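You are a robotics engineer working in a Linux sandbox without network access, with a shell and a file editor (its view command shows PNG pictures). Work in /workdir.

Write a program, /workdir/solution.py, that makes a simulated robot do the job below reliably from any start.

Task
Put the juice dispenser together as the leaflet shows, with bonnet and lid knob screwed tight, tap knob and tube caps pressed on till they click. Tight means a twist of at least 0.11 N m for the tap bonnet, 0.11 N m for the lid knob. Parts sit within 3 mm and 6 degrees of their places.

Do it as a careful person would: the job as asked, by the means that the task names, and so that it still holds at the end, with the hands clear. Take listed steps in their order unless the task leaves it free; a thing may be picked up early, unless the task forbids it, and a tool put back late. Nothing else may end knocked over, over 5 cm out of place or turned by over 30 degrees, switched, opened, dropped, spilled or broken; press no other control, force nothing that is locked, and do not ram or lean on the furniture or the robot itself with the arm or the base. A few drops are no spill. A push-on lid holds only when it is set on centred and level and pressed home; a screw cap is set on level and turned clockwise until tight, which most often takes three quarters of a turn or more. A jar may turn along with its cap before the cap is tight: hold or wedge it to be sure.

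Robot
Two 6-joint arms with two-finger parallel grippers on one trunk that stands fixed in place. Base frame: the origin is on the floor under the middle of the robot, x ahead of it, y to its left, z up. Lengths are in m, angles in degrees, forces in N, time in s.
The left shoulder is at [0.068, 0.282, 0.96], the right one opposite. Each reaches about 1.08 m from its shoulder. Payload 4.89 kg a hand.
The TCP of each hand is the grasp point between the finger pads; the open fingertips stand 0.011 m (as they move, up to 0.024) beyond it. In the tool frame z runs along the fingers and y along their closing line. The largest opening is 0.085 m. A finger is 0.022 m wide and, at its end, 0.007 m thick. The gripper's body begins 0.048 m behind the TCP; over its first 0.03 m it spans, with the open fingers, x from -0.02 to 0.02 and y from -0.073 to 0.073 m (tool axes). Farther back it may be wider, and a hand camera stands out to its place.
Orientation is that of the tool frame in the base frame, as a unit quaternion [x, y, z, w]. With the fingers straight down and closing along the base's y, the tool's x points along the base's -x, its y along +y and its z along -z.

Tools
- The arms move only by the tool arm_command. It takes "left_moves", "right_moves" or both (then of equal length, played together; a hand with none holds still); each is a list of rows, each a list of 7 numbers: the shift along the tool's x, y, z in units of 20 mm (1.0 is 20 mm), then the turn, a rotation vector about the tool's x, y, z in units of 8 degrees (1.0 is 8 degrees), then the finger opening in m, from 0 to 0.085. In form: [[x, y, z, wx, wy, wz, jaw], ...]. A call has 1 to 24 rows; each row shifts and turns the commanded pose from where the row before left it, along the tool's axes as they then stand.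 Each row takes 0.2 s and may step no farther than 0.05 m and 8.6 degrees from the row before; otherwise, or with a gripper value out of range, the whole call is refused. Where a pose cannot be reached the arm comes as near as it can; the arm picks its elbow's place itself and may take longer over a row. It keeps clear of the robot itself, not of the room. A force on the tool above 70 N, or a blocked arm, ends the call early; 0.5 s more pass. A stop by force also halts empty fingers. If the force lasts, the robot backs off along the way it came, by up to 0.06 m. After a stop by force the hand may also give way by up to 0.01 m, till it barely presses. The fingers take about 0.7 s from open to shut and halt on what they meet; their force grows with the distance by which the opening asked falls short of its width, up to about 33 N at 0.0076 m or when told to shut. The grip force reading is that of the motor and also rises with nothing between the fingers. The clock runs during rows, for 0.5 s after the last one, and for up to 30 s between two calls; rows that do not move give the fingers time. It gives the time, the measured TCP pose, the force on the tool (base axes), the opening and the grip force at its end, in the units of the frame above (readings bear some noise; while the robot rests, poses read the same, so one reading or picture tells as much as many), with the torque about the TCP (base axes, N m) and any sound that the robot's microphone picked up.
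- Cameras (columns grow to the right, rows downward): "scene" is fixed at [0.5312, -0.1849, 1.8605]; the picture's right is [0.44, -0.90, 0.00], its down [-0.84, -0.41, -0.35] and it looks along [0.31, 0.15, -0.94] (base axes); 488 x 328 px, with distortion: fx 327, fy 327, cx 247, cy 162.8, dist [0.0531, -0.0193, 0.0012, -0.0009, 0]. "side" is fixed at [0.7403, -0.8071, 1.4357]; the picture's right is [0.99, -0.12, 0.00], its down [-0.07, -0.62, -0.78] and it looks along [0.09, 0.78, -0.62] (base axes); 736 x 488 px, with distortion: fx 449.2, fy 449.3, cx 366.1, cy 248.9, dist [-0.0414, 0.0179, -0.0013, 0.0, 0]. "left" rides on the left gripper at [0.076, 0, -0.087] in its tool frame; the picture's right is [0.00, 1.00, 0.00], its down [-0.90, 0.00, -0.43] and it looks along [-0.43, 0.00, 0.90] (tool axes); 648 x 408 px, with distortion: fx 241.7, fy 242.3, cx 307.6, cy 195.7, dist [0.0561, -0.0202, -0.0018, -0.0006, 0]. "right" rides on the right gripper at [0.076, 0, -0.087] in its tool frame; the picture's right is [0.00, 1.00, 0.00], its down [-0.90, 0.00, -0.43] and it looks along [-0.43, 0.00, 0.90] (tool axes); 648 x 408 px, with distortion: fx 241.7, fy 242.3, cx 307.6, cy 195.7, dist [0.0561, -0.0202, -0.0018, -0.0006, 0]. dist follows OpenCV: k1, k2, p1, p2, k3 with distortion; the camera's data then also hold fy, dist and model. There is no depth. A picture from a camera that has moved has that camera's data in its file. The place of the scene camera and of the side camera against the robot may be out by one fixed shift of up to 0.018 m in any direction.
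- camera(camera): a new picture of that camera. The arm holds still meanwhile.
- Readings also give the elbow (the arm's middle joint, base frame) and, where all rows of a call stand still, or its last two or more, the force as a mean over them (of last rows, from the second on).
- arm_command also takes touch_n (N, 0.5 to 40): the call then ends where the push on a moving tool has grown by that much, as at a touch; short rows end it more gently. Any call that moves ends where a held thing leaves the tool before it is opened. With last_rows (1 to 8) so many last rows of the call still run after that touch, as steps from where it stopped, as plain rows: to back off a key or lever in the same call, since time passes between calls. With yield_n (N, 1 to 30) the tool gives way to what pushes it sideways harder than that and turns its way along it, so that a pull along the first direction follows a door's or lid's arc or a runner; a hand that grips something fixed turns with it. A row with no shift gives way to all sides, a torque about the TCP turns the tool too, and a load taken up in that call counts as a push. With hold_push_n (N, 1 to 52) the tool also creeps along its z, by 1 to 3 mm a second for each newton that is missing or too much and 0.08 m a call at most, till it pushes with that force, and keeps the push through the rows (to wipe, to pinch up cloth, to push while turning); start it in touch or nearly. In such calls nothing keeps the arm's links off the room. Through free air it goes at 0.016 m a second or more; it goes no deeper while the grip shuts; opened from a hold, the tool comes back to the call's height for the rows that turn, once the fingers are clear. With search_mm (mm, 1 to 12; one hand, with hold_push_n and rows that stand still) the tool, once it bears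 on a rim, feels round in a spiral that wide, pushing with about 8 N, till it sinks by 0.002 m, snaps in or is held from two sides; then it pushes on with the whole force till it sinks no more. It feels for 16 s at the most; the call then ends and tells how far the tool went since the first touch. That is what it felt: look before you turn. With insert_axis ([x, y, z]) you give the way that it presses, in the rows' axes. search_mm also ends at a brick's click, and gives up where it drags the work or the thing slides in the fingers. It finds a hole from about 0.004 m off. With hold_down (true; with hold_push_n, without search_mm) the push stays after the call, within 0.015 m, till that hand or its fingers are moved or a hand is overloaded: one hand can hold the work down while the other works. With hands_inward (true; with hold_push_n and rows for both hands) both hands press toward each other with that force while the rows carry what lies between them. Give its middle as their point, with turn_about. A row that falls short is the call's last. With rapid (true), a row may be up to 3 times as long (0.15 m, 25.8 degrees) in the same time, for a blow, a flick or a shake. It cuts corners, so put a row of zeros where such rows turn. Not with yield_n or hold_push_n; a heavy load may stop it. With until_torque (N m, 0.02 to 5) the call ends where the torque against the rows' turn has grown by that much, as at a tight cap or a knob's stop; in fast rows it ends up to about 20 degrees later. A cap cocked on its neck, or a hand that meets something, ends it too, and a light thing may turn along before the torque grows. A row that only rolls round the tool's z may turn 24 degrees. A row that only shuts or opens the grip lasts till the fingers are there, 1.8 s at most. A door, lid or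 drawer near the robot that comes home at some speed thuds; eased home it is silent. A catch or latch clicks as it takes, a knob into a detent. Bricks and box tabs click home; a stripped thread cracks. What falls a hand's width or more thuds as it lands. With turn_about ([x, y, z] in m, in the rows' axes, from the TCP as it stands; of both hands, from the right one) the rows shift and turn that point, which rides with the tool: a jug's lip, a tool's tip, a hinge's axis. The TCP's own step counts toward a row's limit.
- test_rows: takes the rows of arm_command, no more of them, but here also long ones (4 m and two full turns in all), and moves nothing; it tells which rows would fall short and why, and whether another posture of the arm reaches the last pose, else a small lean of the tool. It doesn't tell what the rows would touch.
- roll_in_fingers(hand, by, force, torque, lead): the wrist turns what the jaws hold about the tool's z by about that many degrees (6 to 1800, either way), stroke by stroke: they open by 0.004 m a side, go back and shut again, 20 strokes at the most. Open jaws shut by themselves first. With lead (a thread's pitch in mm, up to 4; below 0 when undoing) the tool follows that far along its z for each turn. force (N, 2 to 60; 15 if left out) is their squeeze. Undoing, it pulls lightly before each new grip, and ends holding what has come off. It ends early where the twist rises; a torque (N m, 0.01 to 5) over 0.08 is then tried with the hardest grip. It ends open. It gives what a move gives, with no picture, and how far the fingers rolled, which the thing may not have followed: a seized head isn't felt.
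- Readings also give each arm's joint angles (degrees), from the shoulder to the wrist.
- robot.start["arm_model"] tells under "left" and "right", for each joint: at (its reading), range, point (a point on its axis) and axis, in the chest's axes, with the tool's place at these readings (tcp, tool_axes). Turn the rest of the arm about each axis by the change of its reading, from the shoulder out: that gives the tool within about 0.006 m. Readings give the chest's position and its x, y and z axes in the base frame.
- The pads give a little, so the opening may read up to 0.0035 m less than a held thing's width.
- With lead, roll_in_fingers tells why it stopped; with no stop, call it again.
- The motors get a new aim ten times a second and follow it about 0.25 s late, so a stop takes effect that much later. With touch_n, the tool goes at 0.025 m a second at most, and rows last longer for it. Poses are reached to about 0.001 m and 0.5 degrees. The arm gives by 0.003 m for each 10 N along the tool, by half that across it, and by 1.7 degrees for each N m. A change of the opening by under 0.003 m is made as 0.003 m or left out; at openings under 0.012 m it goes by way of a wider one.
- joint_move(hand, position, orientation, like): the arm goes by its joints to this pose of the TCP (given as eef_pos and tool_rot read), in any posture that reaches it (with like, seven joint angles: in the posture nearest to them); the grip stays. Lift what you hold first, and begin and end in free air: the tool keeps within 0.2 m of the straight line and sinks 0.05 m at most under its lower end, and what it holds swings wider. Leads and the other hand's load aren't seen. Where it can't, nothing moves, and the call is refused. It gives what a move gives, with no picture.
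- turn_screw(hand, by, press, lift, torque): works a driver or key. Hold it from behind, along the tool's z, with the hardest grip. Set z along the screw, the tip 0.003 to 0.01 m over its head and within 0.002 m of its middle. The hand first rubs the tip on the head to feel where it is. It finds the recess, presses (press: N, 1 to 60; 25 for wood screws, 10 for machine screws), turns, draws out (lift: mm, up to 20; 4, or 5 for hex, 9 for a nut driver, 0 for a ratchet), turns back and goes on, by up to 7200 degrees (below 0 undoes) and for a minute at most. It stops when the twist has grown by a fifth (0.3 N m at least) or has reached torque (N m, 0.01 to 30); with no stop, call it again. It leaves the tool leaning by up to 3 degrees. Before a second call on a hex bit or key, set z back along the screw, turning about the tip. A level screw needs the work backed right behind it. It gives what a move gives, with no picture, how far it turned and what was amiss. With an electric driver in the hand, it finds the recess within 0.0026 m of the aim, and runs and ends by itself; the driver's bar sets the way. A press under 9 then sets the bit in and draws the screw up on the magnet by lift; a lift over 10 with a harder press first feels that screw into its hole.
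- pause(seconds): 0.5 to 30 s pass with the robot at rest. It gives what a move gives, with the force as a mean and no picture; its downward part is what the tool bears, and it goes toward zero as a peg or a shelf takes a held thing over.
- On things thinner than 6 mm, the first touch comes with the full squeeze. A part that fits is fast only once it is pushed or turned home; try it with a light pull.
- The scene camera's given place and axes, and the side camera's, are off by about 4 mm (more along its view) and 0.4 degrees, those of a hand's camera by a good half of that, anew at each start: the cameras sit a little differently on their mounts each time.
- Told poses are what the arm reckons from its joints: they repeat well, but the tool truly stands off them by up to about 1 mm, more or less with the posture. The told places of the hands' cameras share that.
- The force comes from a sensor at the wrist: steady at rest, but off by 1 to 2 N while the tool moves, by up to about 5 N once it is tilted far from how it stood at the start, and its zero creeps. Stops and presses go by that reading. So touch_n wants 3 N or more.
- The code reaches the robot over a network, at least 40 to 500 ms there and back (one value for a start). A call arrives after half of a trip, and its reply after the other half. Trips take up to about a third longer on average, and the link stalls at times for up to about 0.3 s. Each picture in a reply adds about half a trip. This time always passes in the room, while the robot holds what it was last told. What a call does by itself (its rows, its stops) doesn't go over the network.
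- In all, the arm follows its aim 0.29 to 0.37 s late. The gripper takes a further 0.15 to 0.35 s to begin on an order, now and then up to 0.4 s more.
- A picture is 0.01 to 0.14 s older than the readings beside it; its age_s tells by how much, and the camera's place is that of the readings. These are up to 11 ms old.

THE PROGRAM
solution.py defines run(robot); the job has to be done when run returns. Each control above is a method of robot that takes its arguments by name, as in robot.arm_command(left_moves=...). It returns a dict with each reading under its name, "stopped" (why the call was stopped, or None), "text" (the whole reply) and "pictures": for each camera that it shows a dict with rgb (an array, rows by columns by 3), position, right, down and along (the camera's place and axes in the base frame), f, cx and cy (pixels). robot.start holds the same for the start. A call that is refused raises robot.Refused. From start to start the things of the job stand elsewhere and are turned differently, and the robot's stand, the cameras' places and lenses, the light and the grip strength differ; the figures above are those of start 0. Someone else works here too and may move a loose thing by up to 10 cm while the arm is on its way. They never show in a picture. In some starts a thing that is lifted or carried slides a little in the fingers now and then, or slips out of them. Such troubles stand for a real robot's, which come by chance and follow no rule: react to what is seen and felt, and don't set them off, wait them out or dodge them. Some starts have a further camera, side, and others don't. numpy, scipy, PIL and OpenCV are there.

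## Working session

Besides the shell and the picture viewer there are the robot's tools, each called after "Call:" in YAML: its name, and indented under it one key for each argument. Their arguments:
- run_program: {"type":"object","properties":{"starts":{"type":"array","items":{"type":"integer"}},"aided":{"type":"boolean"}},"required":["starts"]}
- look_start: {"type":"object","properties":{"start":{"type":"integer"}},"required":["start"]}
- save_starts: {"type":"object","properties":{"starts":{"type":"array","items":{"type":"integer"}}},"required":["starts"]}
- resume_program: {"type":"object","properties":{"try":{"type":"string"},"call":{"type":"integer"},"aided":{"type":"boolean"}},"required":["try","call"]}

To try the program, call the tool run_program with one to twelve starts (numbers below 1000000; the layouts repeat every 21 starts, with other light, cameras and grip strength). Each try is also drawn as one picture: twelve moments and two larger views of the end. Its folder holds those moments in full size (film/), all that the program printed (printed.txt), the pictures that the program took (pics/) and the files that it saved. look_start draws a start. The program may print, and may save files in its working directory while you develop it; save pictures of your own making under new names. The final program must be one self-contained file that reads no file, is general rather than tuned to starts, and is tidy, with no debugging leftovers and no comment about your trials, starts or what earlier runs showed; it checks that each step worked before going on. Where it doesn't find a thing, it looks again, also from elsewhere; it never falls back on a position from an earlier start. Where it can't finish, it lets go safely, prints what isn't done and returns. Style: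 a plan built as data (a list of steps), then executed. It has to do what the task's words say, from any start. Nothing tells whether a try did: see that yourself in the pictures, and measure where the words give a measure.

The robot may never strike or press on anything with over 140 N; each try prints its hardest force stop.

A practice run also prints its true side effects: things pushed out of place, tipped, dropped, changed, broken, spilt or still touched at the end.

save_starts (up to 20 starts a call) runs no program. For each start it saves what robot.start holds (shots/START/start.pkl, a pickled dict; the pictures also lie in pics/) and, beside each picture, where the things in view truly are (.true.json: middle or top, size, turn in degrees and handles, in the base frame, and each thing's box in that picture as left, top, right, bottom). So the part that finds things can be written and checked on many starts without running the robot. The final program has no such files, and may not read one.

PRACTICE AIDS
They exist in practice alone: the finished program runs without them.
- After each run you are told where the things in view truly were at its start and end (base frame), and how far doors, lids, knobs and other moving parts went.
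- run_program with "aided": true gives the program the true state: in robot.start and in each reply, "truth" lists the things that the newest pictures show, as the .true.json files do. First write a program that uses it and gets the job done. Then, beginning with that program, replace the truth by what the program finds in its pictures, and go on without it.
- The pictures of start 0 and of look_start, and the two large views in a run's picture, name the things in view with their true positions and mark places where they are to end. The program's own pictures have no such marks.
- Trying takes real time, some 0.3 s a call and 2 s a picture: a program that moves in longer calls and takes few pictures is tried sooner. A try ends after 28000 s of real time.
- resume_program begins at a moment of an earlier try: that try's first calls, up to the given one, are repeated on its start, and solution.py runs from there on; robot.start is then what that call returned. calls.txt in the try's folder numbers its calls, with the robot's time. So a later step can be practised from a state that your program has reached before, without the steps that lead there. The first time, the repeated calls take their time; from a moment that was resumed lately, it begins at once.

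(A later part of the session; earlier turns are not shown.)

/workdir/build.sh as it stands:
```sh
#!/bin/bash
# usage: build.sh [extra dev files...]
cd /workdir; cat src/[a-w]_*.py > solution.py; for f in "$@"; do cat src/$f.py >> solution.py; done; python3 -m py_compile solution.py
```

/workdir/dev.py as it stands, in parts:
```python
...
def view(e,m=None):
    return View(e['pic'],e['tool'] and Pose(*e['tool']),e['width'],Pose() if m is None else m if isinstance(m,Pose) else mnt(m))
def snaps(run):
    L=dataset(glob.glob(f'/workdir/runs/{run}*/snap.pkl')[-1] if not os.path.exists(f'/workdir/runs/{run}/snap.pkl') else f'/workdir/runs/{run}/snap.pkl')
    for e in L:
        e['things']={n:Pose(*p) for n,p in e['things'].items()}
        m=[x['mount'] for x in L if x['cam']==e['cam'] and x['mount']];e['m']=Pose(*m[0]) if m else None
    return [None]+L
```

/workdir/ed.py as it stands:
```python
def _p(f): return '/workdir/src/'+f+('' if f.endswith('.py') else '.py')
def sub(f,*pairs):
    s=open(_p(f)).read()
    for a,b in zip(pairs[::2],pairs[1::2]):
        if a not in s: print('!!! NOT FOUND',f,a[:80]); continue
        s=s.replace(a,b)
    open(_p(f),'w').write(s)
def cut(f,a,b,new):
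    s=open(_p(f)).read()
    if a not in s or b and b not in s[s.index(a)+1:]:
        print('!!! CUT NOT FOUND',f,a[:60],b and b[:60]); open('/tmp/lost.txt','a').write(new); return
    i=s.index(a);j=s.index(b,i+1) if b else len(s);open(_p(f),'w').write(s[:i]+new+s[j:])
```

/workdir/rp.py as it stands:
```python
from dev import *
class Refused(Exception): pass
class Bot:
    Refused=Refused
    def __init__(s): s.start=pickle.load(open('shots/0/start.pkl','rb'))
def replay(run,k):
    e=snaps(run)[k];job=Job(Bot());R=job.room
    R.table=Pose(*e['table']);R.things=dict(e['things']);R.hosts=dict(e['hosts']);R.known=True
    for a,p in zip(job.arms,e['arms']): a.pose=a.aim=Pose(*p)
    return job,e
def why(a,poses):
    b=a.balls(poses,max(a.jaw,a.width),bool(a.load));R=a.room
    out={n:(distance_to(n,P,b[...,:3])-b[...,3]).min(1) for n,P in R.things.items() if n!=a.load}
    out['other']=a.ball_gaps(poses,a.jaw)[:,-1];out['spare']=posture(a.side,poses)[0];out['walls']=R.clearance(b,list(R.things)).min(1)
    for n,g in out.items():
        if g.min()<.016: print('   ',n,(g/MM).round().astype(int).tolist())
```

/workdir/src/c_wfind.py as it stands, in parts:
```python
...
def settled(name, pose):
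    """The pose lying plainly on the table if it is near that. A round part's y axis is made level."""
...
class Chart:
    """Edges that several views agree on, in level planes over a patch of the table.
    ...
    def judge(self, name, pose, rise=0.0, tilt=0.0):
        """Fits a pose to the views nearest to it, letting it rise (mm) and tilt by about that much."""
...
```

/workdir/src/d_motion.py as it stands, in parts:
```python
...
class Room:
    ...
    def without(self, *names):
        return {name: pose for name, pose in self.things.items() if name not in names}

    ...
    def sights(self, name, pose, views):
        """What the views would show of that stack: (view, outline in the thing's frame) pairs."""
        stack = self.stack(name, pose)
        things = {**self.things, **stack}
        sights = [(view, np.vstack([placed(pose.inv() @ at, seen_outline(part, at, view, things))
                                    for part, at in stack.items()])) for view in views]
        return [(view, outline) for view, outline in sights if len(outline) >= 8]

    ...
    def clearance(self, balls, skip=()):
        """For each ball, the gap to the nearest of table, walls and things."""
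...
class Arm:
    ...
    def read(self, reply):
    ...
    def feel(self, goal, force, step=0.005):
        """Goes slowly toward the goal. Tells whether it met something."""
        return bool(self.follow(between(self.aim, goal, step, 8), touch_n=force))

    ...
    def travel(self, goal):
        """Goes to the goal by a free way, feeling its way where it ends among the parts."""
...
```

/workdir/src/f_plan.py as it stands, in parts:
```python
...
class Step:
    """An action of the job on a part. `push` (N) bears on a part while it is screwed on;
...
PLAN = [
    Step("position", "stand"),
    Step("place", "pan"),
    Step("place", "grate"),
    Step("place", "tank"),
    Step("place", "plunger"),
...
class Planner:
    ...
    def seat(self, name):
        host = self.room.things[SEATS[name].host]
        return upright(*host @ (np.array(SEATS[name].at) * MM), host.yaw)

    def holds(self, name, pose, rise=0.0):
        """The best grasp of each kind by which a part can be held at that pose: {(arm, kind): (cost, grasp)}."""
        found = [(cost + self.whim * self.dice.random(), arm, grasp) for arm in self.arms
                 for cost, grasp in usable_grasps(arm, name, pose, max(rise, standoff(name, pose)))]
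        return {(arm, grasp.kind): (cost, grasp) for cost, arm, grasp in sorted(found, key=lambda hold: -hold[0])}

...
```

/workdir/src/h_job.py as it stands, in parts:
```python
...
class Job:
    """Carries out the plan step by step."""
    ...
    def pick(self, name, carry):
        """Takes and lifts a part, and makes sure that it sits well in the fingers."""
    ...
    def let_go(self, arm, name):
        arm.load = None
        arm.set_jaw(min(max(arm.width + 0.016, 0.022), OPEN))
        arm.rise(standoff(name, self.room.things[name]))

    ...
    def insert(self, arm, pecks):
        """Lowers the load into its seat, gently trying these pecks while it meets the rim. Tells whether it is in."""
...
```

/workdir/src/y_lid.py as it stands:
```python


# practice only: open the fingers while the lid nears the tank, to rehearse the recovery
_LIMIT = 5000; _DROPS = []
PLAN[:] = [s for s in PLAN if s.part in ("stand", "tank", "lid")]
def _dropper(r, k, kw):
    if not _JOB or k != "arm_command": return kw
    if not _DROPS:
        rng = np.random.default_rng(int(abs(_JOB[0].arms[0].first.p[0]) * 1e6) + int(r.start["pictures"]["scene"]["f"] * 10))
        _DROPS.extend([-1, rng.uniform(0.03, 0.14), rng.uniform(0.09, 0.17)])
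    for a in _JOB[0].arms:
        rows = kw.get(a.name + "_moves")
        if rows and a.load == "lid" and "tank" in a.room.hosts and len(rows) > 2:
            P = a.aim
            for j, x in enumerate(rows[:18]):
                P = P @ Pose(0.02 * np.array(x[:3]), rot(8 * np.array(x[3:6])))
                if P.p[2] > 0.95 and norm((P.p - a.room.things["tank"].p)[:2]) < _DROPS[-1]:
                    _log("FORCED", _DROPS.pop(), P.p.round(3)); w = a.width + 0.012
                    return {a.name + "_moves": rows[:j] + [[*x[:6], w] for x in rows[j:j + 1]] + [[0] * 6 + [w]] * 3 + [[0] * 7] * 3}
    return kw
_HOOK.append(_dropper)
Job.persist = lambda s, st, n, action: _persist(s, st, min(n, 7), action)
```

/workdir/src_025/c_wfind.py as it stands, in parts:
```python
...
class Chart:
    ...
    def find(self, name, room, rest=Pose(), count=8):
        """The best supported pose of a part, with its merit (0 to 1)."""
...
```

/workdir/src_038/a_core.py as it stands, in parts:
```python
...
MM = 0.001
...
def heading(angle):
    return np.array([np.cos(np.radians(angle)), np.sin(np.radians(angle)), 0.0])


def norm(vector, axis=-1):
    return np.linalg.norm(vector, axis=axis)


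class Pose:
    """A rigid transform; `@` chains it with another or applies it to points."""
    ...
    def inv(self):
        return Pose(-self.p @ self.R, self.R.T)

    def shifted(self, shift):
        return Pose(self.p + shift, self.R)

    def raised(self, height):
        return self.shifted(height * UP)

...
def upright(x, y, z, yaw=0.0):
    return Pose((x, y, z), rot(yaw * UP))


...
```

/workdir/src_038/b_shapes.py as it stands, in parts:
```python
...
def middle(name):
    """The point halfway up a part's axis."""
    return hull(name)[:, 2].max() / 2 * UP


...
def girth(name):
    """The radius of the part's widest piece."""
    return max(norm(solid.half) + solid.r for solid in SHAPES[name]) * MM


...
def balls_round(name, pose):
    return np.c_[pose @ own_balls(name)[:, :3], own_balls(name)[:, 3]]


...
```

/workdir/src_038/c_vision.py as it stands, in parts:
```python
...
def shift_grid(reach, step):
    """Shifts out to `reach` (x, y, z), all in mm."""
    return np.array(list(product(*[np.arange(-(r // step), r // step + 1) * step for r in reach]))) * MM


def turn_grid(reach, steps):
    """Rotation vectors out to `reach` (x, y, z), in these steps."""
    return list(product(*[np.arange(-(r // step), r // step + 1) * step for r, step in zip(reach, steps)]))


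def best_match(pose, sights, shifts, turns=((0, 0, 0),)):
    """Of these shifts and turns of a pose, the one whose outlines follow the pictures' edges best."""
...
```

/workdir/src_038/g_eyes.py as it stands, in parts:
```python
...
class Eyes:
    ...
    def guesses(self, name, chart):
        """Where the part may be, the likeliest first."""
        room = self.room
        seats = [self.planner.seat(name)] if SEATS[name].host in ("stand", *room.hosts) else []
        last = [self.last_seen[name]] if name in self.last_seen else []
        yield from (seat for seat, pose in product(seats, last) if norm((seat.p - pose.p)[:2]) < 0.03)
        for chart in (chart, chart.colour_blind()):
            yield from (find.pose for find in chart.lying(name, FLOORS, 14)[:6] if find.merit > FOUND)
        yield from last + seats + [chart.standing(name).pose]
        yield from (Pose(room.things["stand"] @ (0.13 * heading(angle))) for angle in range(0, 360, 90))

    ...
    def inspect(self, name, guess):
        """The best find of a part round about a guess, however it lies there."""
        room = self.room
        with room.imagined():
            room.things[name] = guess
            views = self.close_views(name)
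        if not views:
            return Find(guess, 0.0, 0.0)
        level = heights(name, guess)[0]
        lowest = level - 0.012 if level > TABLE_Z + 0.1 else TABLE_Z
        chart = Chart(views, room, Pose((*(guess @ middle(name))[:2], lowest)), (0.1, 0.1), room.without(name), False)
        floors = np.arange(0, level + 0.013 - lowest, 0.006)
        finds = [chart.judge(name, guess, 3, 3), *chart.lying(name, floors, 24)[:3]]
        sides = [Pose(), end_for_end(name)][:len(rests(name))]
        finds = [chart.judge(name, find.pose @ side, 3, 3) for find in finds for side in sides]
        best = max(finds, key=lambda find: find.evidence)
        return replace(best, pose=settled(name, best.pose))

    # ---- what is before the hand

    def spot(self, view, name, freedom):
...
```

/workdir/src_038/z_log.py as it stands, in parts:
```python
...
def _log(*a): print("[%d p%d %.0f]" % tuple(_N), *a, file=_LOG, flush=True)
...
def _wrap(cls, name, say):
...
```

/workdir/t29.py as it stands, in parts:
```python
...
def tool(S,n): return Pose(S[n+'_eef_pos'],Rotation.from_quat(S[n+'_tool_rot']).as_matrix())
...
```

View /workdir/v/a.png

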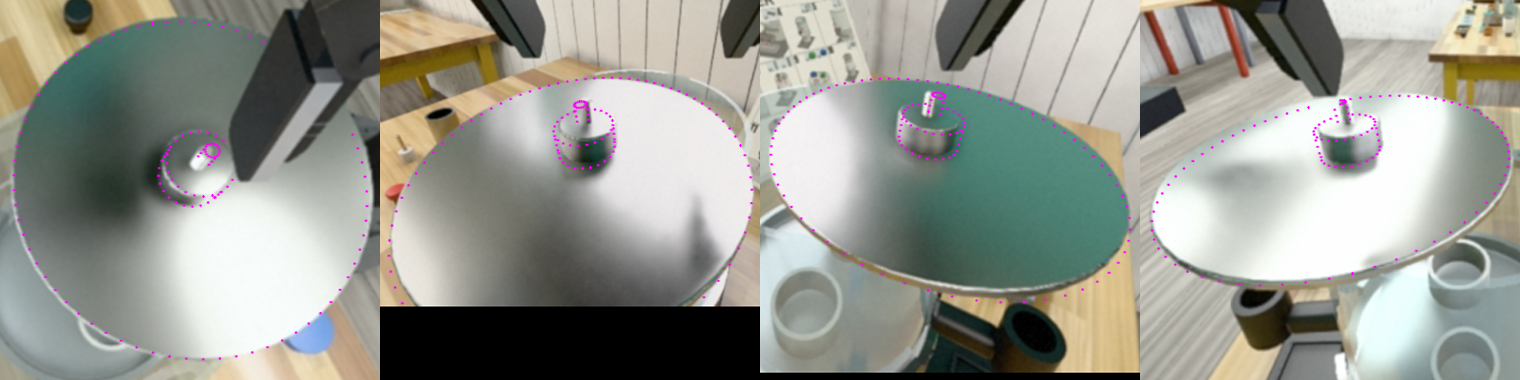

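```bash
cd /workdir && cat > t35.py <<'E'
from rp import *
import re, multiprocessing as mp
def one(run):
    L=snaps(run);out=[]
    rows=re.findall(r'p(\d+) \d+\]   INSPECT lid at \[([^\]]*)\]',open(f'runs/{run}/log.txt').read())
    for k,at in rows[:14]:
        k=int(k);ks=[j for j in range(k-3,k+1) if 'close_views' in L[j]['by']]
        at=np.array(at.split(),float)
        if not ks or .76<at[2]<.9: continue
        e=L[k];job=Job(Bot());R=job.room;R.table=Pose(*e['table']);R.things=dict(e['things']);R.hosts=dict(e['hosts']);R.things.pop('lid',None)
        views=[view(L[j],L[j]['m']) for j in ks];job.eyes.close_views=lambda n:views
        t=[t for t in e['truth'] if t['name']=='tank lid'][0]
        f=job.eyes.inspect('lid',Pose(at))
        c=Chart(views,R,Pose(at),(.1,.1),R.without('lid'),False);s=R.sights('lid',f.pose,views)
        g=c.judge('lid',best_match(f.pose,s,shift_grid((2,2,2),1),turn_grid((4,4,0),(1,1,1))),3,3)
        out.append('%s p%d true tilt %d: m%.2f e%.0f err %.0f -> m%.2f e%.0f err %.0f tilt %.1f'%(run,k,t['tilt'],f.merit,f.evidence,norm(f.pose@middle('lid')-t['centre'])/MM,g.merit,g.evidence,norm(g.pose@middle('lid')-t['centre'])/MM,g.pose.tilt))
    return out
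with mp.Pool(2) as p:
    for o in p.imap(one,['040_start%d'%s for s in (3,4,5,6,7,8,9,10)]): print('\n'.join(o))
E
timeout 550 python3 t35.py
```

```text
040_start3 p46 true tilt 161: m0.29 e-7 err 18 -> m0.33 e13 err 18 tilt 14.2
040_start3 p50 true tilt 161: m0.31 e6 err 298 -> m0.31 e4 err 298 tilt 1.0
040_start3 p54 true tilt 161: m0.31 e6 err 284 -> m0.33 e13 err 283 tilt 9.3
040_start3 p58 true tilt 161: m0.25 e-23 err 260 -> m0.25 e-21 err 259 tilt 4.5
040_start3 p62 true tilt 161: m0.32 e11 err 14 -> m0.36 e31 err 15 tilt 10.4
040_start3 p66 true tilt 161: m0.18 e-62 err 189 -> m0.18 e-62 err 189 tilt 15.3
040_start3 p70 true tilt 161: m0.17 e-46 err 337 -> m0.20 e-42 err 336 tilt 20.0
040_start3 p99 true tilt 161: m0.35 e29 err 297 -> m0.36 e32 err 298 tilt 2.1
040_start3 p103 true tilt 161: m0.20 e-34 err 207 -> m0.20 e-32 err 207 tilt 26.5
040_start4 p55 true tilt 0: m0.24 e-32 err 818 -> m0.24 e-31 err 818 tilt 26.9
040_start4 p59 true tilt 0: m0.23 e-39 err 1049 -> m0.25 e-28 err 1049 tilt 2.9
040_start4 p63 true tilt 0: m0.27 e-15 err 883 -> m0.28 e-7 err 883 tilt 0.9
040_start4 p67 true tilt 0: m0.27 e-14 err 891 -> m0.29 e-3 err 889 tilt 10.9
040_start4 p71 true tilt 0: m0.22 e-31 err 812 -> m0.24 e-22 err 813 tilt 19.6
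040_start4 p100 true tilt 0: m0.22 e-45 err 1050 -> m0.22 e-42 err 1049 tilt 6.1
040_start4 p104 true tilt 0: m0.25 e-22 err 879 -> m0.27 e-15 err 877 tilt 1.7
040_start4 p108 true tilt 0: m0.29 e-4 err 910 -> m0.29 e-7 err 908 tilt 11.8
040_start4 p112 true tilt 0: m0.27 e-17 err 902 -> m0.28 e-10 err 899 tilt 7.8
040_start4 p116 true tilt 0: m0.25 e-24 err 853 -> m0.24 e-28 err 851 tilt 20.7
040_start4 p120 true tilt 0: m0.24 e-27 err 827 -> m0.24 e-29 err 829 tilt 17.5
040_start5 p57 true tilt 0: m0.73 e228 err 1 -> m0.73 e230 err 1 tilt 0.1
040_start6 p45 true tilt 0: m0.72 e224 err 0 -> m0.72 e225 err 1 tilt 0.1
040_start6 p66 true tilt 6: m0.68 e202 err 1 -> m0.70 e214 err 1 tilt 6.5
040_start6 p87 true tilt 5: m0.73 e231 err 0 -> m0.74 e234 err 0 tilt 5.5
040_start7 p45 true tilt 161: m0.27 e-12 err 761 -> m0.30 e-2 err 761 tilt 5.4
040_start7 p49 true tilt 161: m0.30 e2 err 986 -> m0.32 e10 err 985 tilt 3.5
040_start7 p53 true tilt 161: m0.32 e9 err 772 -> m0.32 e9 err 773 tilt 1.4
040_start7 p57 true tilt 161: m0.25 e-26 err 800 -> m0.26 e-23 err 800 tilt 19.6
040_start7 p61 true tilt 161: m0.31 e5 err 778 -> m0.32 e8 err 779 tilt 11.9
040_start7 p65 true tilt 161: m0.21 e-46 err 804 -> m0.22 e-40 err 801 tilt 16.0
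040_start7 p87 true tilt 161: m0.27 e-18 err 986 -> m0.30 e1 err 985 tilt 3.5
040_start7 p91 true tilt 161: m0.31 e3 err 772 -> m0.31 e4 err 775 tilt 1.5
040_start7 p95 true tilt 161: m0.24 e-22 err 805 -> m0.28 e-10 err 805 tilt 21.3
040_start7 p99 true tilt 161: m0.28 e-8 err 773 -> m0.28 e-5 err 771 tilt 22.4
040_start7 p103 true tilt 161: m0.22 e-32 err 800 -> m0.25 e-21 err 798 tilt 15.8
040_start7 p124 true tilt 161: m0.27 e-15 err 987 -> m0.31 e6 err 986 tilt 4.2
040_start8 p58 true tilt 161: m0.26 e-18 err 81 -> m0.29 e-6 err 80 tilt 18.0
040_start8 p62 true tilt 161: m0.22 e-41 err 350 -> m0.24 e-31 err 350 tilt 4.9
040_start8 p66 true tilt 161: m0.29 e-5 err 9 -> m0.29 e-5 err 10 tilt 5.0
040_start8 p70 true tilt 161: m0.25 e-20 err 254 -> m0.30 e-2 err 253 tilt 5.9
040_start8 p74 true tilt 161: m0.13 e-64 err 310 -> m0.14 e-60 err 309 tilt 20.8
040_start8 p78 true tilt 161: m0.25 e-21 err 402 -> m0.27 e-15 err 401 tilt 16.3
040_start8 p139 true tilt 161: m0.22 e-42 err 373 -> m0.21 e-47 err 374 tilt 21.2
040_start8 p143 true tilt 161: m0.30 e-2 err 23 -> m0.33 e14 err 20 tilt 20.2
040_start8 p147 true tilt 161: m0.25 e-22 err 254 -> m0.30 e1 err 254 tilt 4.0
040_start9 p33 true tilt 0: m0.71 e219 err 1 -> m0.71 e221 err 1 tilt 0.1
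040_start9 p63 true tilt 0: m0.59 e157 err 1 -> m0.59 e158 err 1 tilt 0.3
040_start10 p42 true tilt 6: m0.72 e226 err 1 -> m0.72 e223 err 1 tilt 5.6
040_start10 p87 true tilt 0: m0.56 e34 err 261 -> m0.56 e34 err 259 tilt 7.5
040_start10 p91 true tilt 0: m0.38 e43 err 2 -> m0.63 e171 err 1 tilt 0.1
040_start10 p95 true tilt 122: m0.28 e-11 err 861 -> m0.29 e-7 err 863 tilt 13.7
040_start10 p99 true tilt 122: m0.27 e-13 err 933 -> m0.27 e-14 err 934 tilt 19.9
040_start10 p103 true tilt 122: m0.21 e-51 err 1050 -> m0.22 e-45 err 1051 tilt 20.3
040_start10 p107 true tilt 122: m0.23 e-33 err 903 -> m0.24 e-28 err 904 tilt 10.8
040_start10 p128 true tilt 122: m0.26 e-19 err 1112 -> m0.26 e-23 err 1110 tilt 3.9
040_start10 p132 true tilt 122: m0.30 e1 err 893 -> m0.31 e5 err 896 tilt 11.9
040_start10 p136 true tilt 122: m0.23 e-22 err 918 -> m0.26 e-13 err 917 tilt 23.8
040_start10 p140 true tilt 122: m0.18 e-63 err 1038 -> m0.21 e-50 err 1039 tilt 12.9
```

```bash
cd /workdir && python3 - <<'E'
from ed import *
sub('g_eyes','''        best = max(finds, key=lambda find: find.evidence)
        return replace(best, pose=settled(name, best.pose))''','''        best = max(finds, key=lambda find: find.evidence)
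        if name == "lid":
            tries = shift_grid((2, 2, 2), 1), turn_grid((4, 4, 0), (1, 1, 1))
            best = chart.judge(name, best_match(best.pose, room.sights(name, best.pose, views), *tries), 3, 3)
        return replace(best, pose=settled(name, best.pose))''',
'if norm((seat.p - pose.p)[:2]) < 0.03)','if norm((seat.p - pose.p)[:2]) < max(girth(name), 0.03))')
s=open('src/y_lid.py').read()
s=s.replace("[-1, rng.uniform(0.03, 0.14), rng.uniform(0.09, 0.17)]","[-1, rng.uniform(0.015, 0.06)]").replace("_LIMIT = 5000","_LIMIT = 2000")
s=s.replace("+ [[0] * 6 + [w]] * 3 + [[0] * 7] * 3}","+ [[0] * 6 + [w]] * 3 + [[0, 0, -0.5, 0, 0, 0, w]] + [[0] * 7] * 3}").replace("rows[:j] + [[*x[:6], w] for x in rows[j:j + 1]]","rows[:j + 1]")
s+='''
PLAN.insert(-1, Step("tuck", "lid"))
def _tuck(s, step):
    axis = s.room.things["stand"]
    for angle in sorted((100, -100, 70, -70, 130, -130), key=lambda a: norm(axis @ (0.2 * heading(a)) - s.room.things["lid"].p)):
        out, under = (upright(*axis @ (r * heading(angle))).raised(0.03) for r in (0.21, 0.14))
        if min(s.room.clearance(balls_round("lid", p.raised(-0.03)), ("table", "lid", "stand")).min() for p in (out, under)) < 0.005: continue
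        carry = s.planner.carry(s.planner.holds("lid", s.room.things["lid"]), s.planner.holds("lid", under.raised(-0.018)), under)
        if carry: break
    else:
        return _log("FORCED no tuck")
    s.pick("lid", carry); a = carry.arm; tool = under @ a.in_hand.inv()
    a.travel(tool.shifted(out.p - under.p)); a.feel(tool, 5); a.feel(tool.raised(-0.03), 3)
    s.let_go(a, "lid"); _log("FORCED tuck", angle); s.room.known = False; s.room.upset.add("lid")
Job.tuck = _tuck
_wrap(Arm, "back_off", lambda s, r: "FORCED-note back_off to %s" % s.pose.p.round(3))
'''
open('src/y_lid.py','w').write(s)
E
./build.sh x_dev z_log y_lid; awk 'length>120' src/[a-w]_*.py; diff -r src src_038 | grep -v "^Only"
```

```text
diff -r src/d_motion.py src_038/d_motion.py
260,262d259
<             self.back_off()
<             poses = self.route(goal)
<         if not poses:
272c269
<         """Feels its way a little toward where there is more room, as out from under an overhang."""
---
>         """Feels its way a little toward where there is more room."""
278a276,277
>             if not self.route(self.home):
>                 self.back_off()
diff -r src/g_eyes.py src_038/g_eyes.py
126c126
<         yield from (seat for seat, pose in product(seats, last) if norm((seat.p - pose.p)[:2]) < max(girth(name), 0.03))
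---
>         yield from (seat for seat, pose in product(seats, last) if norm((seat.p - pose.p)[:2]) < 0.03)
184,186d183
<         if name == "lid":
<             tries = shift_grid((2, 2, 2), 1), turn_grid((4, 4, 0), (1, 1, 1))
<             best = chart.judge(name, best_match(best.pose, room.sights(name, best.pose, views), *tries), 3, 3)
diff -r src/h_job.py src_038/h_job.py
368,377d367
<     def withdraw(self, attempt):
<         """Takes the hands away for good. A load that finds no place is in the end set down right where it is."""
<         for arm in self.arms:
<             if arm.load and attempt > 2:
<                 arm.load = None
<                 arm.feel(arm.aim.raised(TABLE_Z - arm.aim.p[2]), 4)
<                 arm.set_jaw(min(arm.width + 0.02, OPEN))
<                 arm.feel(arm.aim.raised(0.05), 8)
<         self.clear_hands()
< 
382c372,378
<         self.persist("take the hands away", 5, self.withdraw)
---
>         if not self.persist("take the hands away", 3, lambda attempt: self.clear_hands()):
>             for arm in self.arms:
>                 if arm.load:
>                     arm.load = None
>                     arm.feel(arm.aim.raised(TABLE_Z - arm.aim.p[2]), 4)
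>                     arm.set_jaw(min(arm.width + 0.02, OPEN))
>                     arm.feel(arm.aim.raised(0.1), 8)
```

Call:
run_program:
  starts: [3,5,6,9,11,13]
  aided: true

```text
start 3: the program ran to its end; ended at 146 s after 80 calls; force stops 0; side effects: jd lid is still touched; picture: runs/041_start3/film.png
truly, at the start (base frame, m): juice dispenser stand middle [0.795, 0.14, 0.803], turned -73.0 degrees; drip pan middle [0.909, -0.278, 0.75], turned 129.0 degrees; drip grate middle [0.698, -0.102, 0.756], turned 109.0 degrees; juice tank middle [0.805, 0.352, 0.807], turned -80.0 degrees; tap plunger middle [0.622, 0.389, 0.769], turned -119.0 degrees; ice tube middle [0.723, 0.662, 0.796], turned 56.0 degrees; fruit infuser middle [1.011, 0.412, 0.796], turned 33.0 degrees; tank lid middle [0.868, -0.081, 0.759], turned -117.0 degrees; tap bonnet middle [0.588, 0.441, 0.748], turned 86.0 degrees; tap knob middle [0.673, 0.479, 0.753], turned 53.0 degrees; ice tube cap middle [0.821, 0.582, 0.747], turned 131.0 degrees; fruit infuser cap middle [0.564, 0.609, 0.747], turned 144.0 degrees; lid knob middle [0.766, -0.252, 0.754], turned -93.0 degrees
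truly, at the end (base frame, m): juice dispenser stand middle [0.795, 0.14, 0.803], turned -73.0 degrees; drip pan middle [0.909, -0.278, 0.75], turned 129.0 degrees; drip grate middle [0.698, -0.102, 0.756], turned 109.0 degrees; juice tank middle [0.807, 0.142, 0.919], turned -73.0 degrees; tap plunger middle [0.622, 0.389, 0.769], turned -119.0 degrees; ice tube middle [0.723, 0.662, 0.796], turned 56.0 degrees; fruit infuser middle [1.011, 0.412, 0.796], turned 33.0 degrees; tank lid middle [0.829, 0.011, 0.771], turned -81.0 degrees; tap bonnet middle [0.588, 0.441, 0.748], turned 86.0 degrees; tap knob middle [0.673, 0.479, 0.753], turned 53.0 degrees; ice tube cap middle [0.821, 0.582, 0.747], turned 131.0 degrees; fruit infuser cap middle [0.564, 0.609, 0.747], turned 144.0 degrees; lid knob middle [0.766, -0.252, 0.754], turned -93.0 degrees; juice dispenser leaflet middle [1.11, -0.116, 0.873], turned -83.0 degrees

start 5: the program ran to its end; ended at 187 s after 80 calls; force stops 0; side effects: jd lid is still touched; picture: runs/041_start5/film.png
truly, at the start (base frame, m): juice dispenser stand middle [0.787, 0.143, 0.803], turned -91.0 degrees; drip pan middle [0.659, -0.105, 0.75], turned -150.0 degrees; drip grate middle [0.764, -0.227, 0.756], turned -164.0 degrees; juice tank middle [0.772, 0.346, 0.807], turned -93.0 degrees; tap plunger middle [0.624, 0.042, 0.769], turned -25.0 degrees; ice tube middle [0.923, 0.5, 0.796], turned -125.0 degrees; fruit infuser middle [0.665, 0.492, 0.796], turned -172.0 degrees; tank lid middle [0.83, -0.062, 0.759], turned -91.0 degrees; tap bonnet middle [0.616, 0.357, 0.748], turned -5.0 degrees; tap knob middle [0.96, 0.416, 0.753], turned 130.0 degrees; ice tube cap middle [0.603,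 0.562, 0.747], turned -147.0 degrees; fruit infuser cap middle [0.848, 0.614, 0.747], turned -94.0 degrees; lid knob middle [0.744, -0.309, 0.754], turned -22.0 degrees
truly, at the end (base frame, m): juice dispenser stand middle [0.787, 0.143, 0.803], turned -91.0 degrees; drip pan middle [0.659, -0.105, 0.75], turned -150.0 degrees; drip grate middle [0.764, -0.227, 0.756], turned -164.0 degrees; juice tank middle [0.798, 0.142, 0.919], turned -91.0 degrees; tap plunger middle [0.624, 0.042, 0.769], turned -25.0 degrees; ice tube middle [0.923, 0.5, 0.796], turned -125.0 degrees; fruit infuser middle [0.665, 0.492, 0.796], turned -172.0 degrees; tank lid middle [0.853, 0.003, 0.771], turned -48.0 degrees; tap bonnet middle [0.616, 0.357, 0.748], turned -5.0 degrees; tap knob middle [0.96, 0.416, 0.753], turned 130.0 degrees; ice tube cap middle [0.603, 0.562, 0.747], turned -147.0 degrees; fruit infuser cap middle [0.848, 0.614, 0.747], turned -94.0 degrees; lid knob middle [0.744, -0.309, 0.754], turned -22.0 degrees; juice dispenser leaflet middle [1.097, -0.195, 0.873], turned -79.0 degrees

start 6: the program ran to its end; ended at 204 s after 112 calls; force stops 0; side effects: jd lid is still touched; picture: runs/041_start6/film.png
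truly, at the start (base frame, m): juice dispenser stand middle [0.8, -0.079, 0.803], turned -96.0 degrees; drip pan middle [0.657, -0.236, 0.75], turned 86.0 degrees; drip grate middle [0.652, -0.396, 0.756], turned -148.0 degrees; juice tank middle [0.865, 0.124, 0.807], turned -94.0 degrees; tap plunger middle [1.013, 0.002, 0.769], turned -140.0 degrees; ice tube middle [1.002, -0.127, 0.796], turned -6.0 degrees; fruit infuser middle [0.803, 0.429, 0.796], turned -144.0 degrees; tank lid middle [0.835, -0.274, 0.759], turned -101.0 degrees; tap bonnet middle [0.722, 0.259, 0.748], turned -91.0 degrees; tap knob middle [0.732, 0.313, 0.753], turned -8.0 degrees; ice tube cap middle [0.937, 0.249, 0.747], turned 38.0 degrees; fruit infuser cap middle [0.705, 0.082, 0.747], turned -158.0 degrees; lid knob middle [0.783, -0.416, 0.754], turned -47.0 degrees
truly, at the end (base frame, m): juice dispenser stand middle [0.779, -0.089, 0.803], turned -95.0 degrees; drip pan middle [0.657, -0.236, 0.75], turned 86.0 degrees; drip grate middle [0.652, -0.396, 0.756], turned -148.0 degrees; juice tank middle [0.79, -0.09, 0.919], turned -95.0 degrees; tap plunger middle [1.013, 0.002, 0.769], turned -140.0 degrees; ice tube middle [1.002, -0.127, 0.796], turned -6.0 degrees; fruit infuser middle [0.803, 0.429, 0.796], turned -144.0 degrees; tank lid middle [0.834, -0.232, 0.771], turned -36.0 degrees; tap bonnet middle [0.722, 0.259, 0.748], turned -91.0 degrees; tap knob middle [0.732, 0.313, 0.753], turned -8.0 degrees; ice tube cap middle [0.937, 0.249, 0.747], turned 38.0 degrees; fruit infuser cap middle [0.705, 0.082, 0.747], turned -158.0 degrees; lid knob middle [0.783, -0.416, 0.754], turned -47.0 degrees; juice dispenser leaflet middle [1.046, -0.43, 0.873], turned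 -93.0 degrees

start 9: the program ran to its end; ended at 586 s after 285 calls; force stops 0; side effects: jd lid is still touched; picture: runs/041_start9/film.png
truly, at the start (base frame, m): juice dispenser stand middle [0.83, -0.052, 0.803], turned -107.0 degrees; drip pan middle [0.646, -0.216, 0.75], turned 112.0 degrees; drip grate middle [0.751, -0.244, 0.756], turned -102.0 degrees; juice tank middle [0.904, 0.167, 0.807], turned -110.0 degrees; tap plunger middle [0.753, 0.214, 0.769], turned -178.0 degrees; ice tube middle [1.027, 0.281, 0.796], turned 69.0 degrees; fruit infuser middle [0.787, 0.394, 0.796], turned -93.0 degrees; tank lid middle [0.884, -0.281, 0.759], turned -1.0 degrees; tap bonnet middle [0.847, 0.323, 0.748], turned 12.0 degrees; tap knob middle [1.071, 0.213, 0.753], turned 155.0 degrees; ice tube cap middle [0.859, 0.456, 0.747], turned 106.0 degrees; fruit infuser cap middle [0.923, 0.376, 0.747], turned 169.0 degrees; lid knob middle [0.758, -0.44, 0.754], turned 14.0 degrees
truly, at the end (base frame, m): juice dispenser stand middle [0.781, -0.084, 0.803], turned -104.0 degrees; drip pan middle [0.646, -0.216, 0.75], turned 112.0 degrees; drip grate middle [0.751, -0.244, 0.756], turned -102.0 degrees; juice tank middle [0.791, -0.087, 0.919], turned -104.0 degrees; tap plunger middle [0.753, 0.214, 0.769], turned -178.0 degrees; ice tube middle [1.027, 0.281, 0.796], turned 69.0 degrees; fruit infuser middle [0.787, 0.394, 0.796], turned -93.0 degrees; tank lid middle [0.884, -0.221, 0.771], turned 88.0 degrees; tap bonnet middle [0.847, 0.323, 0.748], turned 12.0 degrees; tap knob middle [1.071, 0.213, 0.753], turned 155.0 degrees; ice tube cap middle [0.859, 0.456, 0.747], turned 106.0 degrees; fruit infuser cap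 middle [0.923, 0.376, 0.747], turned 169.0 degrees; lid knob middle [0.758, -0.44, 0.754], turned 14.0 degrees; juice dispenser leaflet middle [1.106, -0.34, 0.873], turned -101.0 degrees
Trying to place the tank: the tank slid in the fingers
Trying to place the tank: the tank is not where it was
Trying to tuck the lid: the lid slipped out of the fingers

start 11: the program ran to its end; ended at 268 s after 127 calls; force stops 0; side effects: jd lid is still touched; picture: runs/041_start11/film.png
truly, at the start (base frame, m): juice dispenser stand middle [0.78, 0.061, 0.803], turned -88.0 degrees; drip pan middle [0.719, -0.374, 0.75], turned -47.0 degrees; drip grate middle [0.72, -0.139, 0.756], turned -149.0 degrees; juice tank middle [0.863, 0.286, 0.807], turned -108.0 degrees; tap plunger middle [0.994, 0.079, 0.769], turned 100.0 degrees; ice tube middle [0.985, 0.519, 0.796], turned 140.0 degrees; fruit infuser middle [0.705, 0.438, 0.796], turned 91.0 degrees; tank lid middle [0.885, -0.167, 0.759], turned -78.0 degrees; tap bonnet middle [0.893, 0.454, 0.748], turned 123.0 degrees; tap knob middle [0.687, 0.185, 0.753], turned 153.0 degrees; ice tube cap middle [0.624, 0.537, 0.747], turned 167.0 degrees; fruit infuser cap middle [0.647, 0.266, 0.747], turned -67.0 degrees; lid knob middle [0.907, -0.314, 0.754], turned 57.0 degrees
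truly, at the end (base frame, m): juice dispenser stand middle [0.78, 0.061, 0.803], turned -88.0 degrees; drip pan middle [0.719, -0.374, 0.75], turned -47.0 degrees; drip grate middle [0.72, -0.139, 0.756], turned -149.0 degrees; juice tank middle [0.792, 0.062, 0.919], turned -88.0 degrees; tap plunger middle [0.994, 0.079, 0.769], turned 100.0 degrees; ice tube middle [0.985, 0.519, 0.796], turned 140.0 degrees; fruit infuser middle [0.705, 0.438, 0.796], turned 91.0 degrees; tank lid middle [0.853, -0.075, 0.772], turned -20.0 degrees; tap bonnet middle [0.893, 0.454, 0.748], turned 123.0 degrees; tap knob middle [0.687, 0.185, 0.753], turned 153.0 degrees; ice tube cap middle [0.624, 0.537, 0.747], turned 167.0 degrees; fruit infuser cap middle [0.647, 0.266, 0.747], turned -67.0 degrees; lid knob middle [0.907, -0.314, 0.754], turned 57.0 degrees; juice dispenser leaflet middle [1.098, -0.258, 0.873], turned -88.0 degrees
Trying to tuck the lid: the lid is not where it was

start 13: the program ran to its end; ended at 322 s after 175 calls; force stops 0; side effects: none; picture: runs/041_start13/film.png
truly, at the start (base frame, m): juice dispenser stand middle [0.833, 0.023, 0.803], turned 91.0 degrees; drip pan middle [0.707, -0.161, 0.75], turned -7.0 degrees; drip grate middle [0.706, -0.296, 0.756], turned 16.0 degrees; juice tank middle [0.973, 0.342, 0.807], turned -167.0 degrees; tap plunger middle [0.8, -0.127, 0.769], turned 56.0 degrees; ice tube middle [0.786, 0.318, 0.796], turned 13.0 degrees; fruit infuser middle [0.698, 0.171, 0.796], turned -172.0 degrees; tank lid middle [0.904, -0.251, 0.759], turned -55.0 degrees; tap bonnet middle [0.695, 0.374, 0.748], turned -6.0 degrees; tap knob middle [0.651, 0.044, 0.753], turned 72.0 degrees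; ice tube cap middle [0.688, 0.549, 0.747], turned -157.0 degrees; fruit infuser cap middle [0.694, 0.284, 0.747], turned 41.0 degrees; lid knob middle [0.787, -0.412, 0.754], turned 153.0 degrees
truly, at the end (base frame, m): juice dispenser stand middle [0.765, 0.039, 0.803], turned 88.0 degrees; drip pan middle [0.707, -0.161, 0.75], turned -7.0 degrees; drip grate middle [0.706, -0.296, 0.756], turned 16.0 degrees; juice tank middle [0.754, 0.039, 0.919], turned 88.0 degrees; tap plunger middle [0.8, -0.127, 0.769], turned 56.0 degrees; ice tube middle [0.786, 0.318, 0.796], turned 13.0 degrees; fruit infuser middle [0.698, 0.171, 0.796], turned -172.0 degrees; tank lid middle [0.722, 0.04, 0.998], turned -34.0 degrees; tap bonnet middle [0.695, 0.374, 0.748], turned -6.0 degrees; tap knob middle [0.642, 0.227, 0.753], turned 36.0 degrees; ice tube cap middle [0.688, 0.549, 0.747], turned -157.0 degrees; fruit infuser cap middle [0.694, 0.284, 0.747], turned 41.0 degrees; lid knob middle [0.787, -0.412, 0.754], turned 153.0 degrees
Trying to place the lid: the lid slipped out of the fingers
The dispenser is put together.
```

```bash
cd /workdir && grep -A30 CRASH runs/041_start3/log.txt | grep -v END | tail -14 | cut -c1-160; grep -hE "FORCED|TROUBLE|INSPECT|seat lid" runs/041_start13/log.txt runs/041_start9/log.txt | cut -c1-170
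```

```text
    while self.todo and self.persist(self.todo[0], ATTEMPTS, lambda attempt: self.do(self.todo[0], attempt)):
                                                                             ~~~~~~~^^^^^^^^^^^^^^^^^^^^^^^
  File "solution.py", line 2249, in g
    try: r = f(s, *a, **k)
             ~^^^^^^^^^^^^
  File "solution.py", line 2160, in do
    getattr(self, step.action)(step)
    ~~~~~~~~~~~~~~~~~~~~~~~~~~^^^^^^
  File "solution.py", line 2348, in _tuck
    a.travel(tool.shifted(out.p - under.p)); a.feel(tool, 5); a.feel(tool.raised(-0.03), 3)
                                                              ~~~~~~^^^^^^^^^^^^^^^^^^^^^^^
  File "solution.py", line 2255, in g
    m = say(s, r, *a)
  File "solution.py", line 2282, in <lambda>
[97 p24 174] FORCED no tuck
[117 p29 214] FORCED 0.01778047644869366 [0.72  0.039 1.068]
[118 p29 218] TROUBLE in send the lid slipped out of the fingers support 0.66 ([0.722, 0.04, 0.998], 0)
[174 p46 314]   INSPECT lid at [0.721 0.04  0.979]: m0.74 e235 err [-0.3 -0.4  0.4] tilt 0.3/0
[174 p46 314]     seat lid True [ 1.  -0.1  0.5] tilt 0.3 proud 0.5
[87 p21 164] TROUBLE in pick the tank slid in the fingers support 0.45 ([0.905, 0.167, 0.807], 0)
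[133 p35 246] TROUBLE in spot the tank is not where it was support 0.14 ([0.873, 0.219, 0.807], 0)
[211 p56 390] TROUBLE in send the lid slipped out of the fingers support 0.61 ([0.751, -0.566, 0.759], 0)
[269 p73 545]   INSPECT lid at [ 0.752 -0.565  0.739]: m0.72 e227 err [-0.3  0.8 -0.1] tilt 0.0/0
```

```bash
cd /workdir && grep -c "a.feel(tool.raised(-0.03), 3)" runs/041_start*/log.txt; sed -i 's/a.feel(tool.raised(-0.03), 3)/a.feel(tool.raised(-0.03), 3, 0.0015)/; s/rows\[:j + 1\] + /rows[:max(j, 1)] + [[0] * 7] * 3 + /; s/enumerate(rows\[:18\])/enumerate(rows[:14])/; s/rng.uniform(0.015, 0.06)/rng.uniform(0.008, 0.035)/' src/y_lid.py && ./build.sh x_dev z_log y_lid
```

```text
runs/041_start11/log.txt:1
runs/041_start13/log.txt:0
runs/041_start3/log.txt:1
runs/041_start5/log.txt:1
runs/041_start6/log.txt:1
runs/041_start9/log.txt:1
```

Call:
run_program:
  starts: [3,5,6,9,11]
  aided: true

```text
start 3: the program ran to its end; ended at 446 s after 218 calls; force stops 0; side effects: none; picture: runs/042_start3/film.png
truly, at the start (base frame, m): juice dispenser stand middle [0.795, 0.14, 0.803], turned -73.0 degrees; drip pan middle [0.909, -0.278, 0.75], turned 129.0 degrees; drip grate middle [0.698, -0.102, 0.756], turned 109.0 degrees; juice tank middle [0.805, 0.352, 0.807], turned -80.0 degrees; tap plunger middle [0.622, 0.389, 0.769], turned -119.0 degrees; ice tube middle [0.723, 0.662, 0.796], turned 56.0 degrees; fruit infuser middle [1.011, 0.412, 0.796], turned 33.0 degrees; tank lid middle [0.868, -0.081, 0.759], turned -117.0 degrees; tap bonnet middle [0.588, 0.441, 0.748], turned 86.0 degrees; tap knob middle [0.673, 0.479, 0.753], turned 53.0 degrees; ice tube cap middle [0.821, 0.582, 0.747], turned 131.0 degrees; fruit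 infuser cap middle [0.564, 0.609, 0.747], turned 144.0 degrees; lid knob middle [0.766, -0.252, 0.754], turned -93.0 degrees
truly, at the end (base frame, m): juice dispenser stand middle [0.795, 0.14, 0.803], turned -73.0 degrees; drip pan middle [0.909, -0.278, 0.75], turned 129.0 degrees; drip grate middle [0.698, -0.102, 0.756], turned 109.0 degrees; juice tank middle [0.806, 0.143, 0.919], turned -73.0 degrees; tap plunger middle [0.622, 0.389, 0.769], turned -119.0 degrees; ice tube middle [0.723, 0.662, 0.796], turned 56.0 degrees; fruit infuser middle [1.011, 0.412, 0.796], turned 33.0 degrees; tank lid middle [0.836, 0.151, 0.998], turned -69.0 degrees; tap bonnet middle [0.588, 0.441, 0.748], turned 86.0 degrees; tap knob middle [0.673, 0.479, 0.753], turned 53.0 degrees; ice tube cap middle [0.821, 0.582, 0.747], turned 131.0 degrees; fruit infuser cap middle [0.564, 0.609, 0.747], turned 144.0 degrees; lid knob middle [0.766, -0.252, 0.754], turned -93.0 degrees
Trying to place the lid: the lid slipped out of the fingers
The dispenser is put together.

start 5: the program ran to its end; ended at 610 s after 237 calls; force stops 0; side effects: none; picture: runs/042_start5/film.png
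truly, at the start (base frame, m): juice dispenser stand middle [0.787, 0.143, 0.803], turned -91.0 degrees; drip pan middle [0.659, -0.105, 0.75], turned -150.0 degrees; drip grate middle [0.764, -0.227, 0.756], turned -164.0 degrees; juice tank middle [0.772, 0.346, 0.807], turned -93.0 degrees; tap plunger middle [0.624, 0.042, 0.769], turned -25.0 degrees; ice tube middle [0.923, 0.5, 0.796], turned -125.0 degrees; fruit infuser middle [0.665, 0.492, 0.796], turned -172.0 degrees; tank lid middle [0.83, -0.062, 0.759], turned -91.0 degrees; tap bonnet middle [0.616, 0.357, 0.748], turned -5.0 degrees; tap knob middle [0.96, 0.416, 0.753], turned 130.0 degrees; ice tube cap middle [0.603, 0.562, 0.747], turned -147.0 degrees; fruit infuser cap middle [0.848, 0.614, 0.747], turned -94.0 degrees; lid knob middle [0.744, -0.309, 0.754], turned -22.0 degrees
truly, at the end (base frame, m): juice dispenser stand middle [0.787, 0.143, 0.803], turned -91.0 degrees; drip pan middle [0.659, -0.105, 0.75], turned -150.0 degrees; drip grate middle [0.764, -0.227, 0.756], turned -164.0 degrees; juice tank middle [0.799, 0.143, 0.919], turned -91.0 degrees; tap plunger middle [0.624, 0.042, 0.769], turned -25.0 degrees; ice tube middle [0.923, 0.5, 0.796], turned -125.0 degrees; fruit infuser middle [0.665, 0.492, 0.796], turned -172.0 degrees; tank lid middle [0.832, 0.143, 0.998], turned -110.0 degrees; tap bonnet middle [0.616, 0.357, 0.748], turned -5.0 degrees; tap knob middle [0.96, 0.416, 0.753], turned 130.0 degrees; ice tube cap middle [0.603, 0.562, 0.747], turned -147.0 degrees; fruit infuser cap middle [0.848, 0.614, 0.747], turned -94.0 degrees; lid knob middle [0.744, -0.309, 0.754], turned -22.0 degrees
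Trying to place the lid: the lid slipped out of the fingers
The dispenser is put together.

start 6: the program ran to its end; ended at 532 s after 269 calls; force stops 0; side effects: none; picture: runs/042_start6/film.png
truly, at the start (base frame, m): juice dispenser stand middle [0.8, -0.079, 0.803], turned -96.0 degrees; drip pan middle [0.657, -0.236, 0.75], turned 86.0 degrees; drip grate middle [0.652, -0.396, 0.756], turned -148.0 degrees; juice tank middle [0.865, 0.124, 0.807], turned -94.0 degrees; tap plunger middle [1.013, 0.002, 0.769], turned -140.0 degrees; ice tube middle [1.002, -0.127, 0.796], turned -6.0 degrees; fruit infuser middle [0.803, 0.429, 0.796], turned -144.0 degrees; tank lid middle [0.835, -0.274, 0.759], turned -101.0 degrees; tap bonnet middle [0.722, 0.259, 0.748], turned -91.0 degrees; tap knob middle [0.732, 0.313, 0.753], turned -8.0 degrees; ice tube cap middle [0.937, 0.249, 0.747], turned 38.0 degrees; fruit infuser cap middle [0.705, 0.082, 0.747], turned -158.0 degrees; lid knob middle [0.783, -0.416, 0.754], turned -47.0 degrees
truly, at the end (base frame, m): juice dispenser stand middle [0.78, -0.089, 0.803], turned -96.0 degrees; drip pan middle [0.657, -0.236, 0.75], turned 86.0 degrees; drip grate middle [0.652, -0.396, 0.756], turned -148.0 degrees; juice tank middle [0.79, -0.091, 0.919], turned -96.0 degrees; tap plunger middle [1.013, 0.002, 0.769], turned -140.0 degrees; ice tube middle [1.002, -0.127, 0.796], turned -6.0 degrees; fruit infuser middle [0.803, 0.429, 0.796], turned -144.0 degrees; tank lid middle [0.823, -0.094, 0.998], turned -95.0 degrees; tap bonnet middle [0.722, 0.259, 0.748], turned -91.0 degrees; tap knob middle [0.732, 0.313, 0.753], turned -8.0 degrees; ice tube cap middle [0.937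, 0.249, 0.747], turned 38.0 degrees; fruit infuser cap middle [0.705, 0.082, 0.747], turned -158.0 degrees; lid knob middle [0.783, -0.416, 0.754], turned -47.0 degrees
Trying to place the lid: the lid slipped out of the fingers
The dispenser is put together.

start 9: the program ran to its end; ended at 640 s after 315 calls; force stops 0; side effects: none; picture: runs/042_start9/film.png
truly, at the start (base frame, m): juice dispenser stand middle [0.83, -0.052, 0.803], turned -107.0 degrees; drip pan middle [0.646, -0.216, 0.75], turned 112.0 degrees; drip grate middle [0.751, -0.244, 0.756], turned -102.0 degrees; juice tank middle [0.904, 0.167, 0.807], turned -110.0 degrees; tap plunger middle [0.753, 0.214, 0.769], turned -178.0 degrees; ice tube middle [1.027, 0.281, 0.796], turned 69.0 degrees; fruit infuser middle [0.787, 0.394, 0.796], turned -93.0 degrees; tank lid middle [0.884, -0.281, 0.759], turned -1.0 degrees; tap bonnet middle [0.847, 0.323, 0.748], turned 12.0 degrees; tap knob middle [1.071, 0.213, 0.753], turned 155.0 degrees; ice tube cap middle [0.859, 0.456, 0.747], turned 106.0 degrees; fruit infuser cap middle [0.923, 0.376, 0.747], turned 169.0 degrees; lid knob middle [0.758, -0.44, 0.754], turned 14.0 degrees
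truly, at the end (base frame, m): juice dispenser stand middle [0.785, -0.079, 0.803], turned -103.0 degrees; drip pan middle [0.646, -0.216, 0.75], turned 112.0 degrees; drip grate middle [0.751, -0.244, 0.756], turned -102.0 degrees; juice tank middle [0.796, -0.082, 0.919], turned -103.0 degrees; tap plunger middle [0.753, 0.214, 0.769], turned -178.0 degrees; ice tube middle [1.027, 0.281, 0.796], turned 69.0 degrees; fruit infuser middle [0.787, 0.394, 0.796], turned -93.0 degrees; tank lid middle [0.827, -0.089, 0.998], turned -10.0 degrees; tap bonnet middle [0.847, 0.323, 0.748], turned 12.0 degrees; tap knob middle [1.071, 0.213, 0.753], turned 155.0 degrees; ice tube cap middle [0.859, 0.456, 0.747], turned 106.0 degrees; fruit infuser cap middle [0.923, 0.376, 0.747], turned 169.0 degrees; lid knob middle [0.758, -0.44, 0.754], turned 14.0 degrees
Trying to position the stand: the lid is not where it was
Trying to position the stand: the stand does not slide
Trying to place the lid: the lid slipped out of the fingers
The dispenser is put together.

start 11: the program ran to its end; ended at 717 s after 289 calls; force stops 0; side effects: none; picture: runs/042_start11/film.png
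truly, at the start (base frame, m): juice dispenser stand middle [0.78, 0.061, 0.803], turned -88.0 degrees; drip pan middle [0.719, -0.374, 0.75], turned -47.0 degrees; drip grate middle [0.72, -0.139, 0.756], turned -149.0 degrees; juice tank middle [0.863, 0.286, 0.807], turned -108.0 degrees; tap plunger middle [0.994, 0.079, 0.769], turned 100.0 degrees; ice tube middle [0.985, 0.519, 0.796], turned 140.0 degrees; fruit infuser middle [0.705, 0.438, 0.796], turned 91.0 degrees; tank lid middle [0.885, -0.167, 0.759], turned -78.0 degrees; tap bonnet middle [0.893, 0.454, 0.748], turned 123.0 degrees; tap knob middle [0.687, 0.185, 0.753], turned 153.0 degrees; ice tube cap middle [0.624, 0.537, 0.747], turned 167.0 degrees; fruit infuser cap middle [0.647, 0.266, 0.747], turned -67.0 degrees; lid knob middle [0.907, -0.314, 0.754], turned 57.0 degrees
truly, at the end (base frame, m): juice dispenser stand middle [0.78, 0.061, 0.803], turned -88.0 degrees; drip pan middle [0.719, -0.374, 0.75], turned -47.0 degrees; drip grate middle [0.72, -0.139, 0.756], turned -149.0 degrees; juice tank middle [0.792, 0.061, 0.919], turned -88.0 degrees; tap plunger middle [0.994, 0.079, 0.769], turned 100.0 degrees; ice tube middle [0.985, 0.519, 0.796], turned 140.0 degrees; fruit infuser middle [0.705, 0.438, 0.796], turned 91.0 degrees; tank lid middle [0.824, 0.063, 0.998], turned -100.0 degrees; tap bonnet middle [0.893, 0.454, 0.748], turned 123.0 degrees; tap knob middle [0.687, 0.185, 0.753], turned 153.0 degrees; ice tube cap middle [0.624, 0.537, 0.747], turned 167.0 degrees; fruit infuser cap middle [0.647, 0.266, 0.747], turned -67.0 degrees; lid knob middle [0.907, -0.314, 0.754], turned 57.0 degrees
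Trying to place the lid: the lid slipped out of the fingers
Trying to place the lid: the lid slipped out of the fingers
The dispenser is put together.
```

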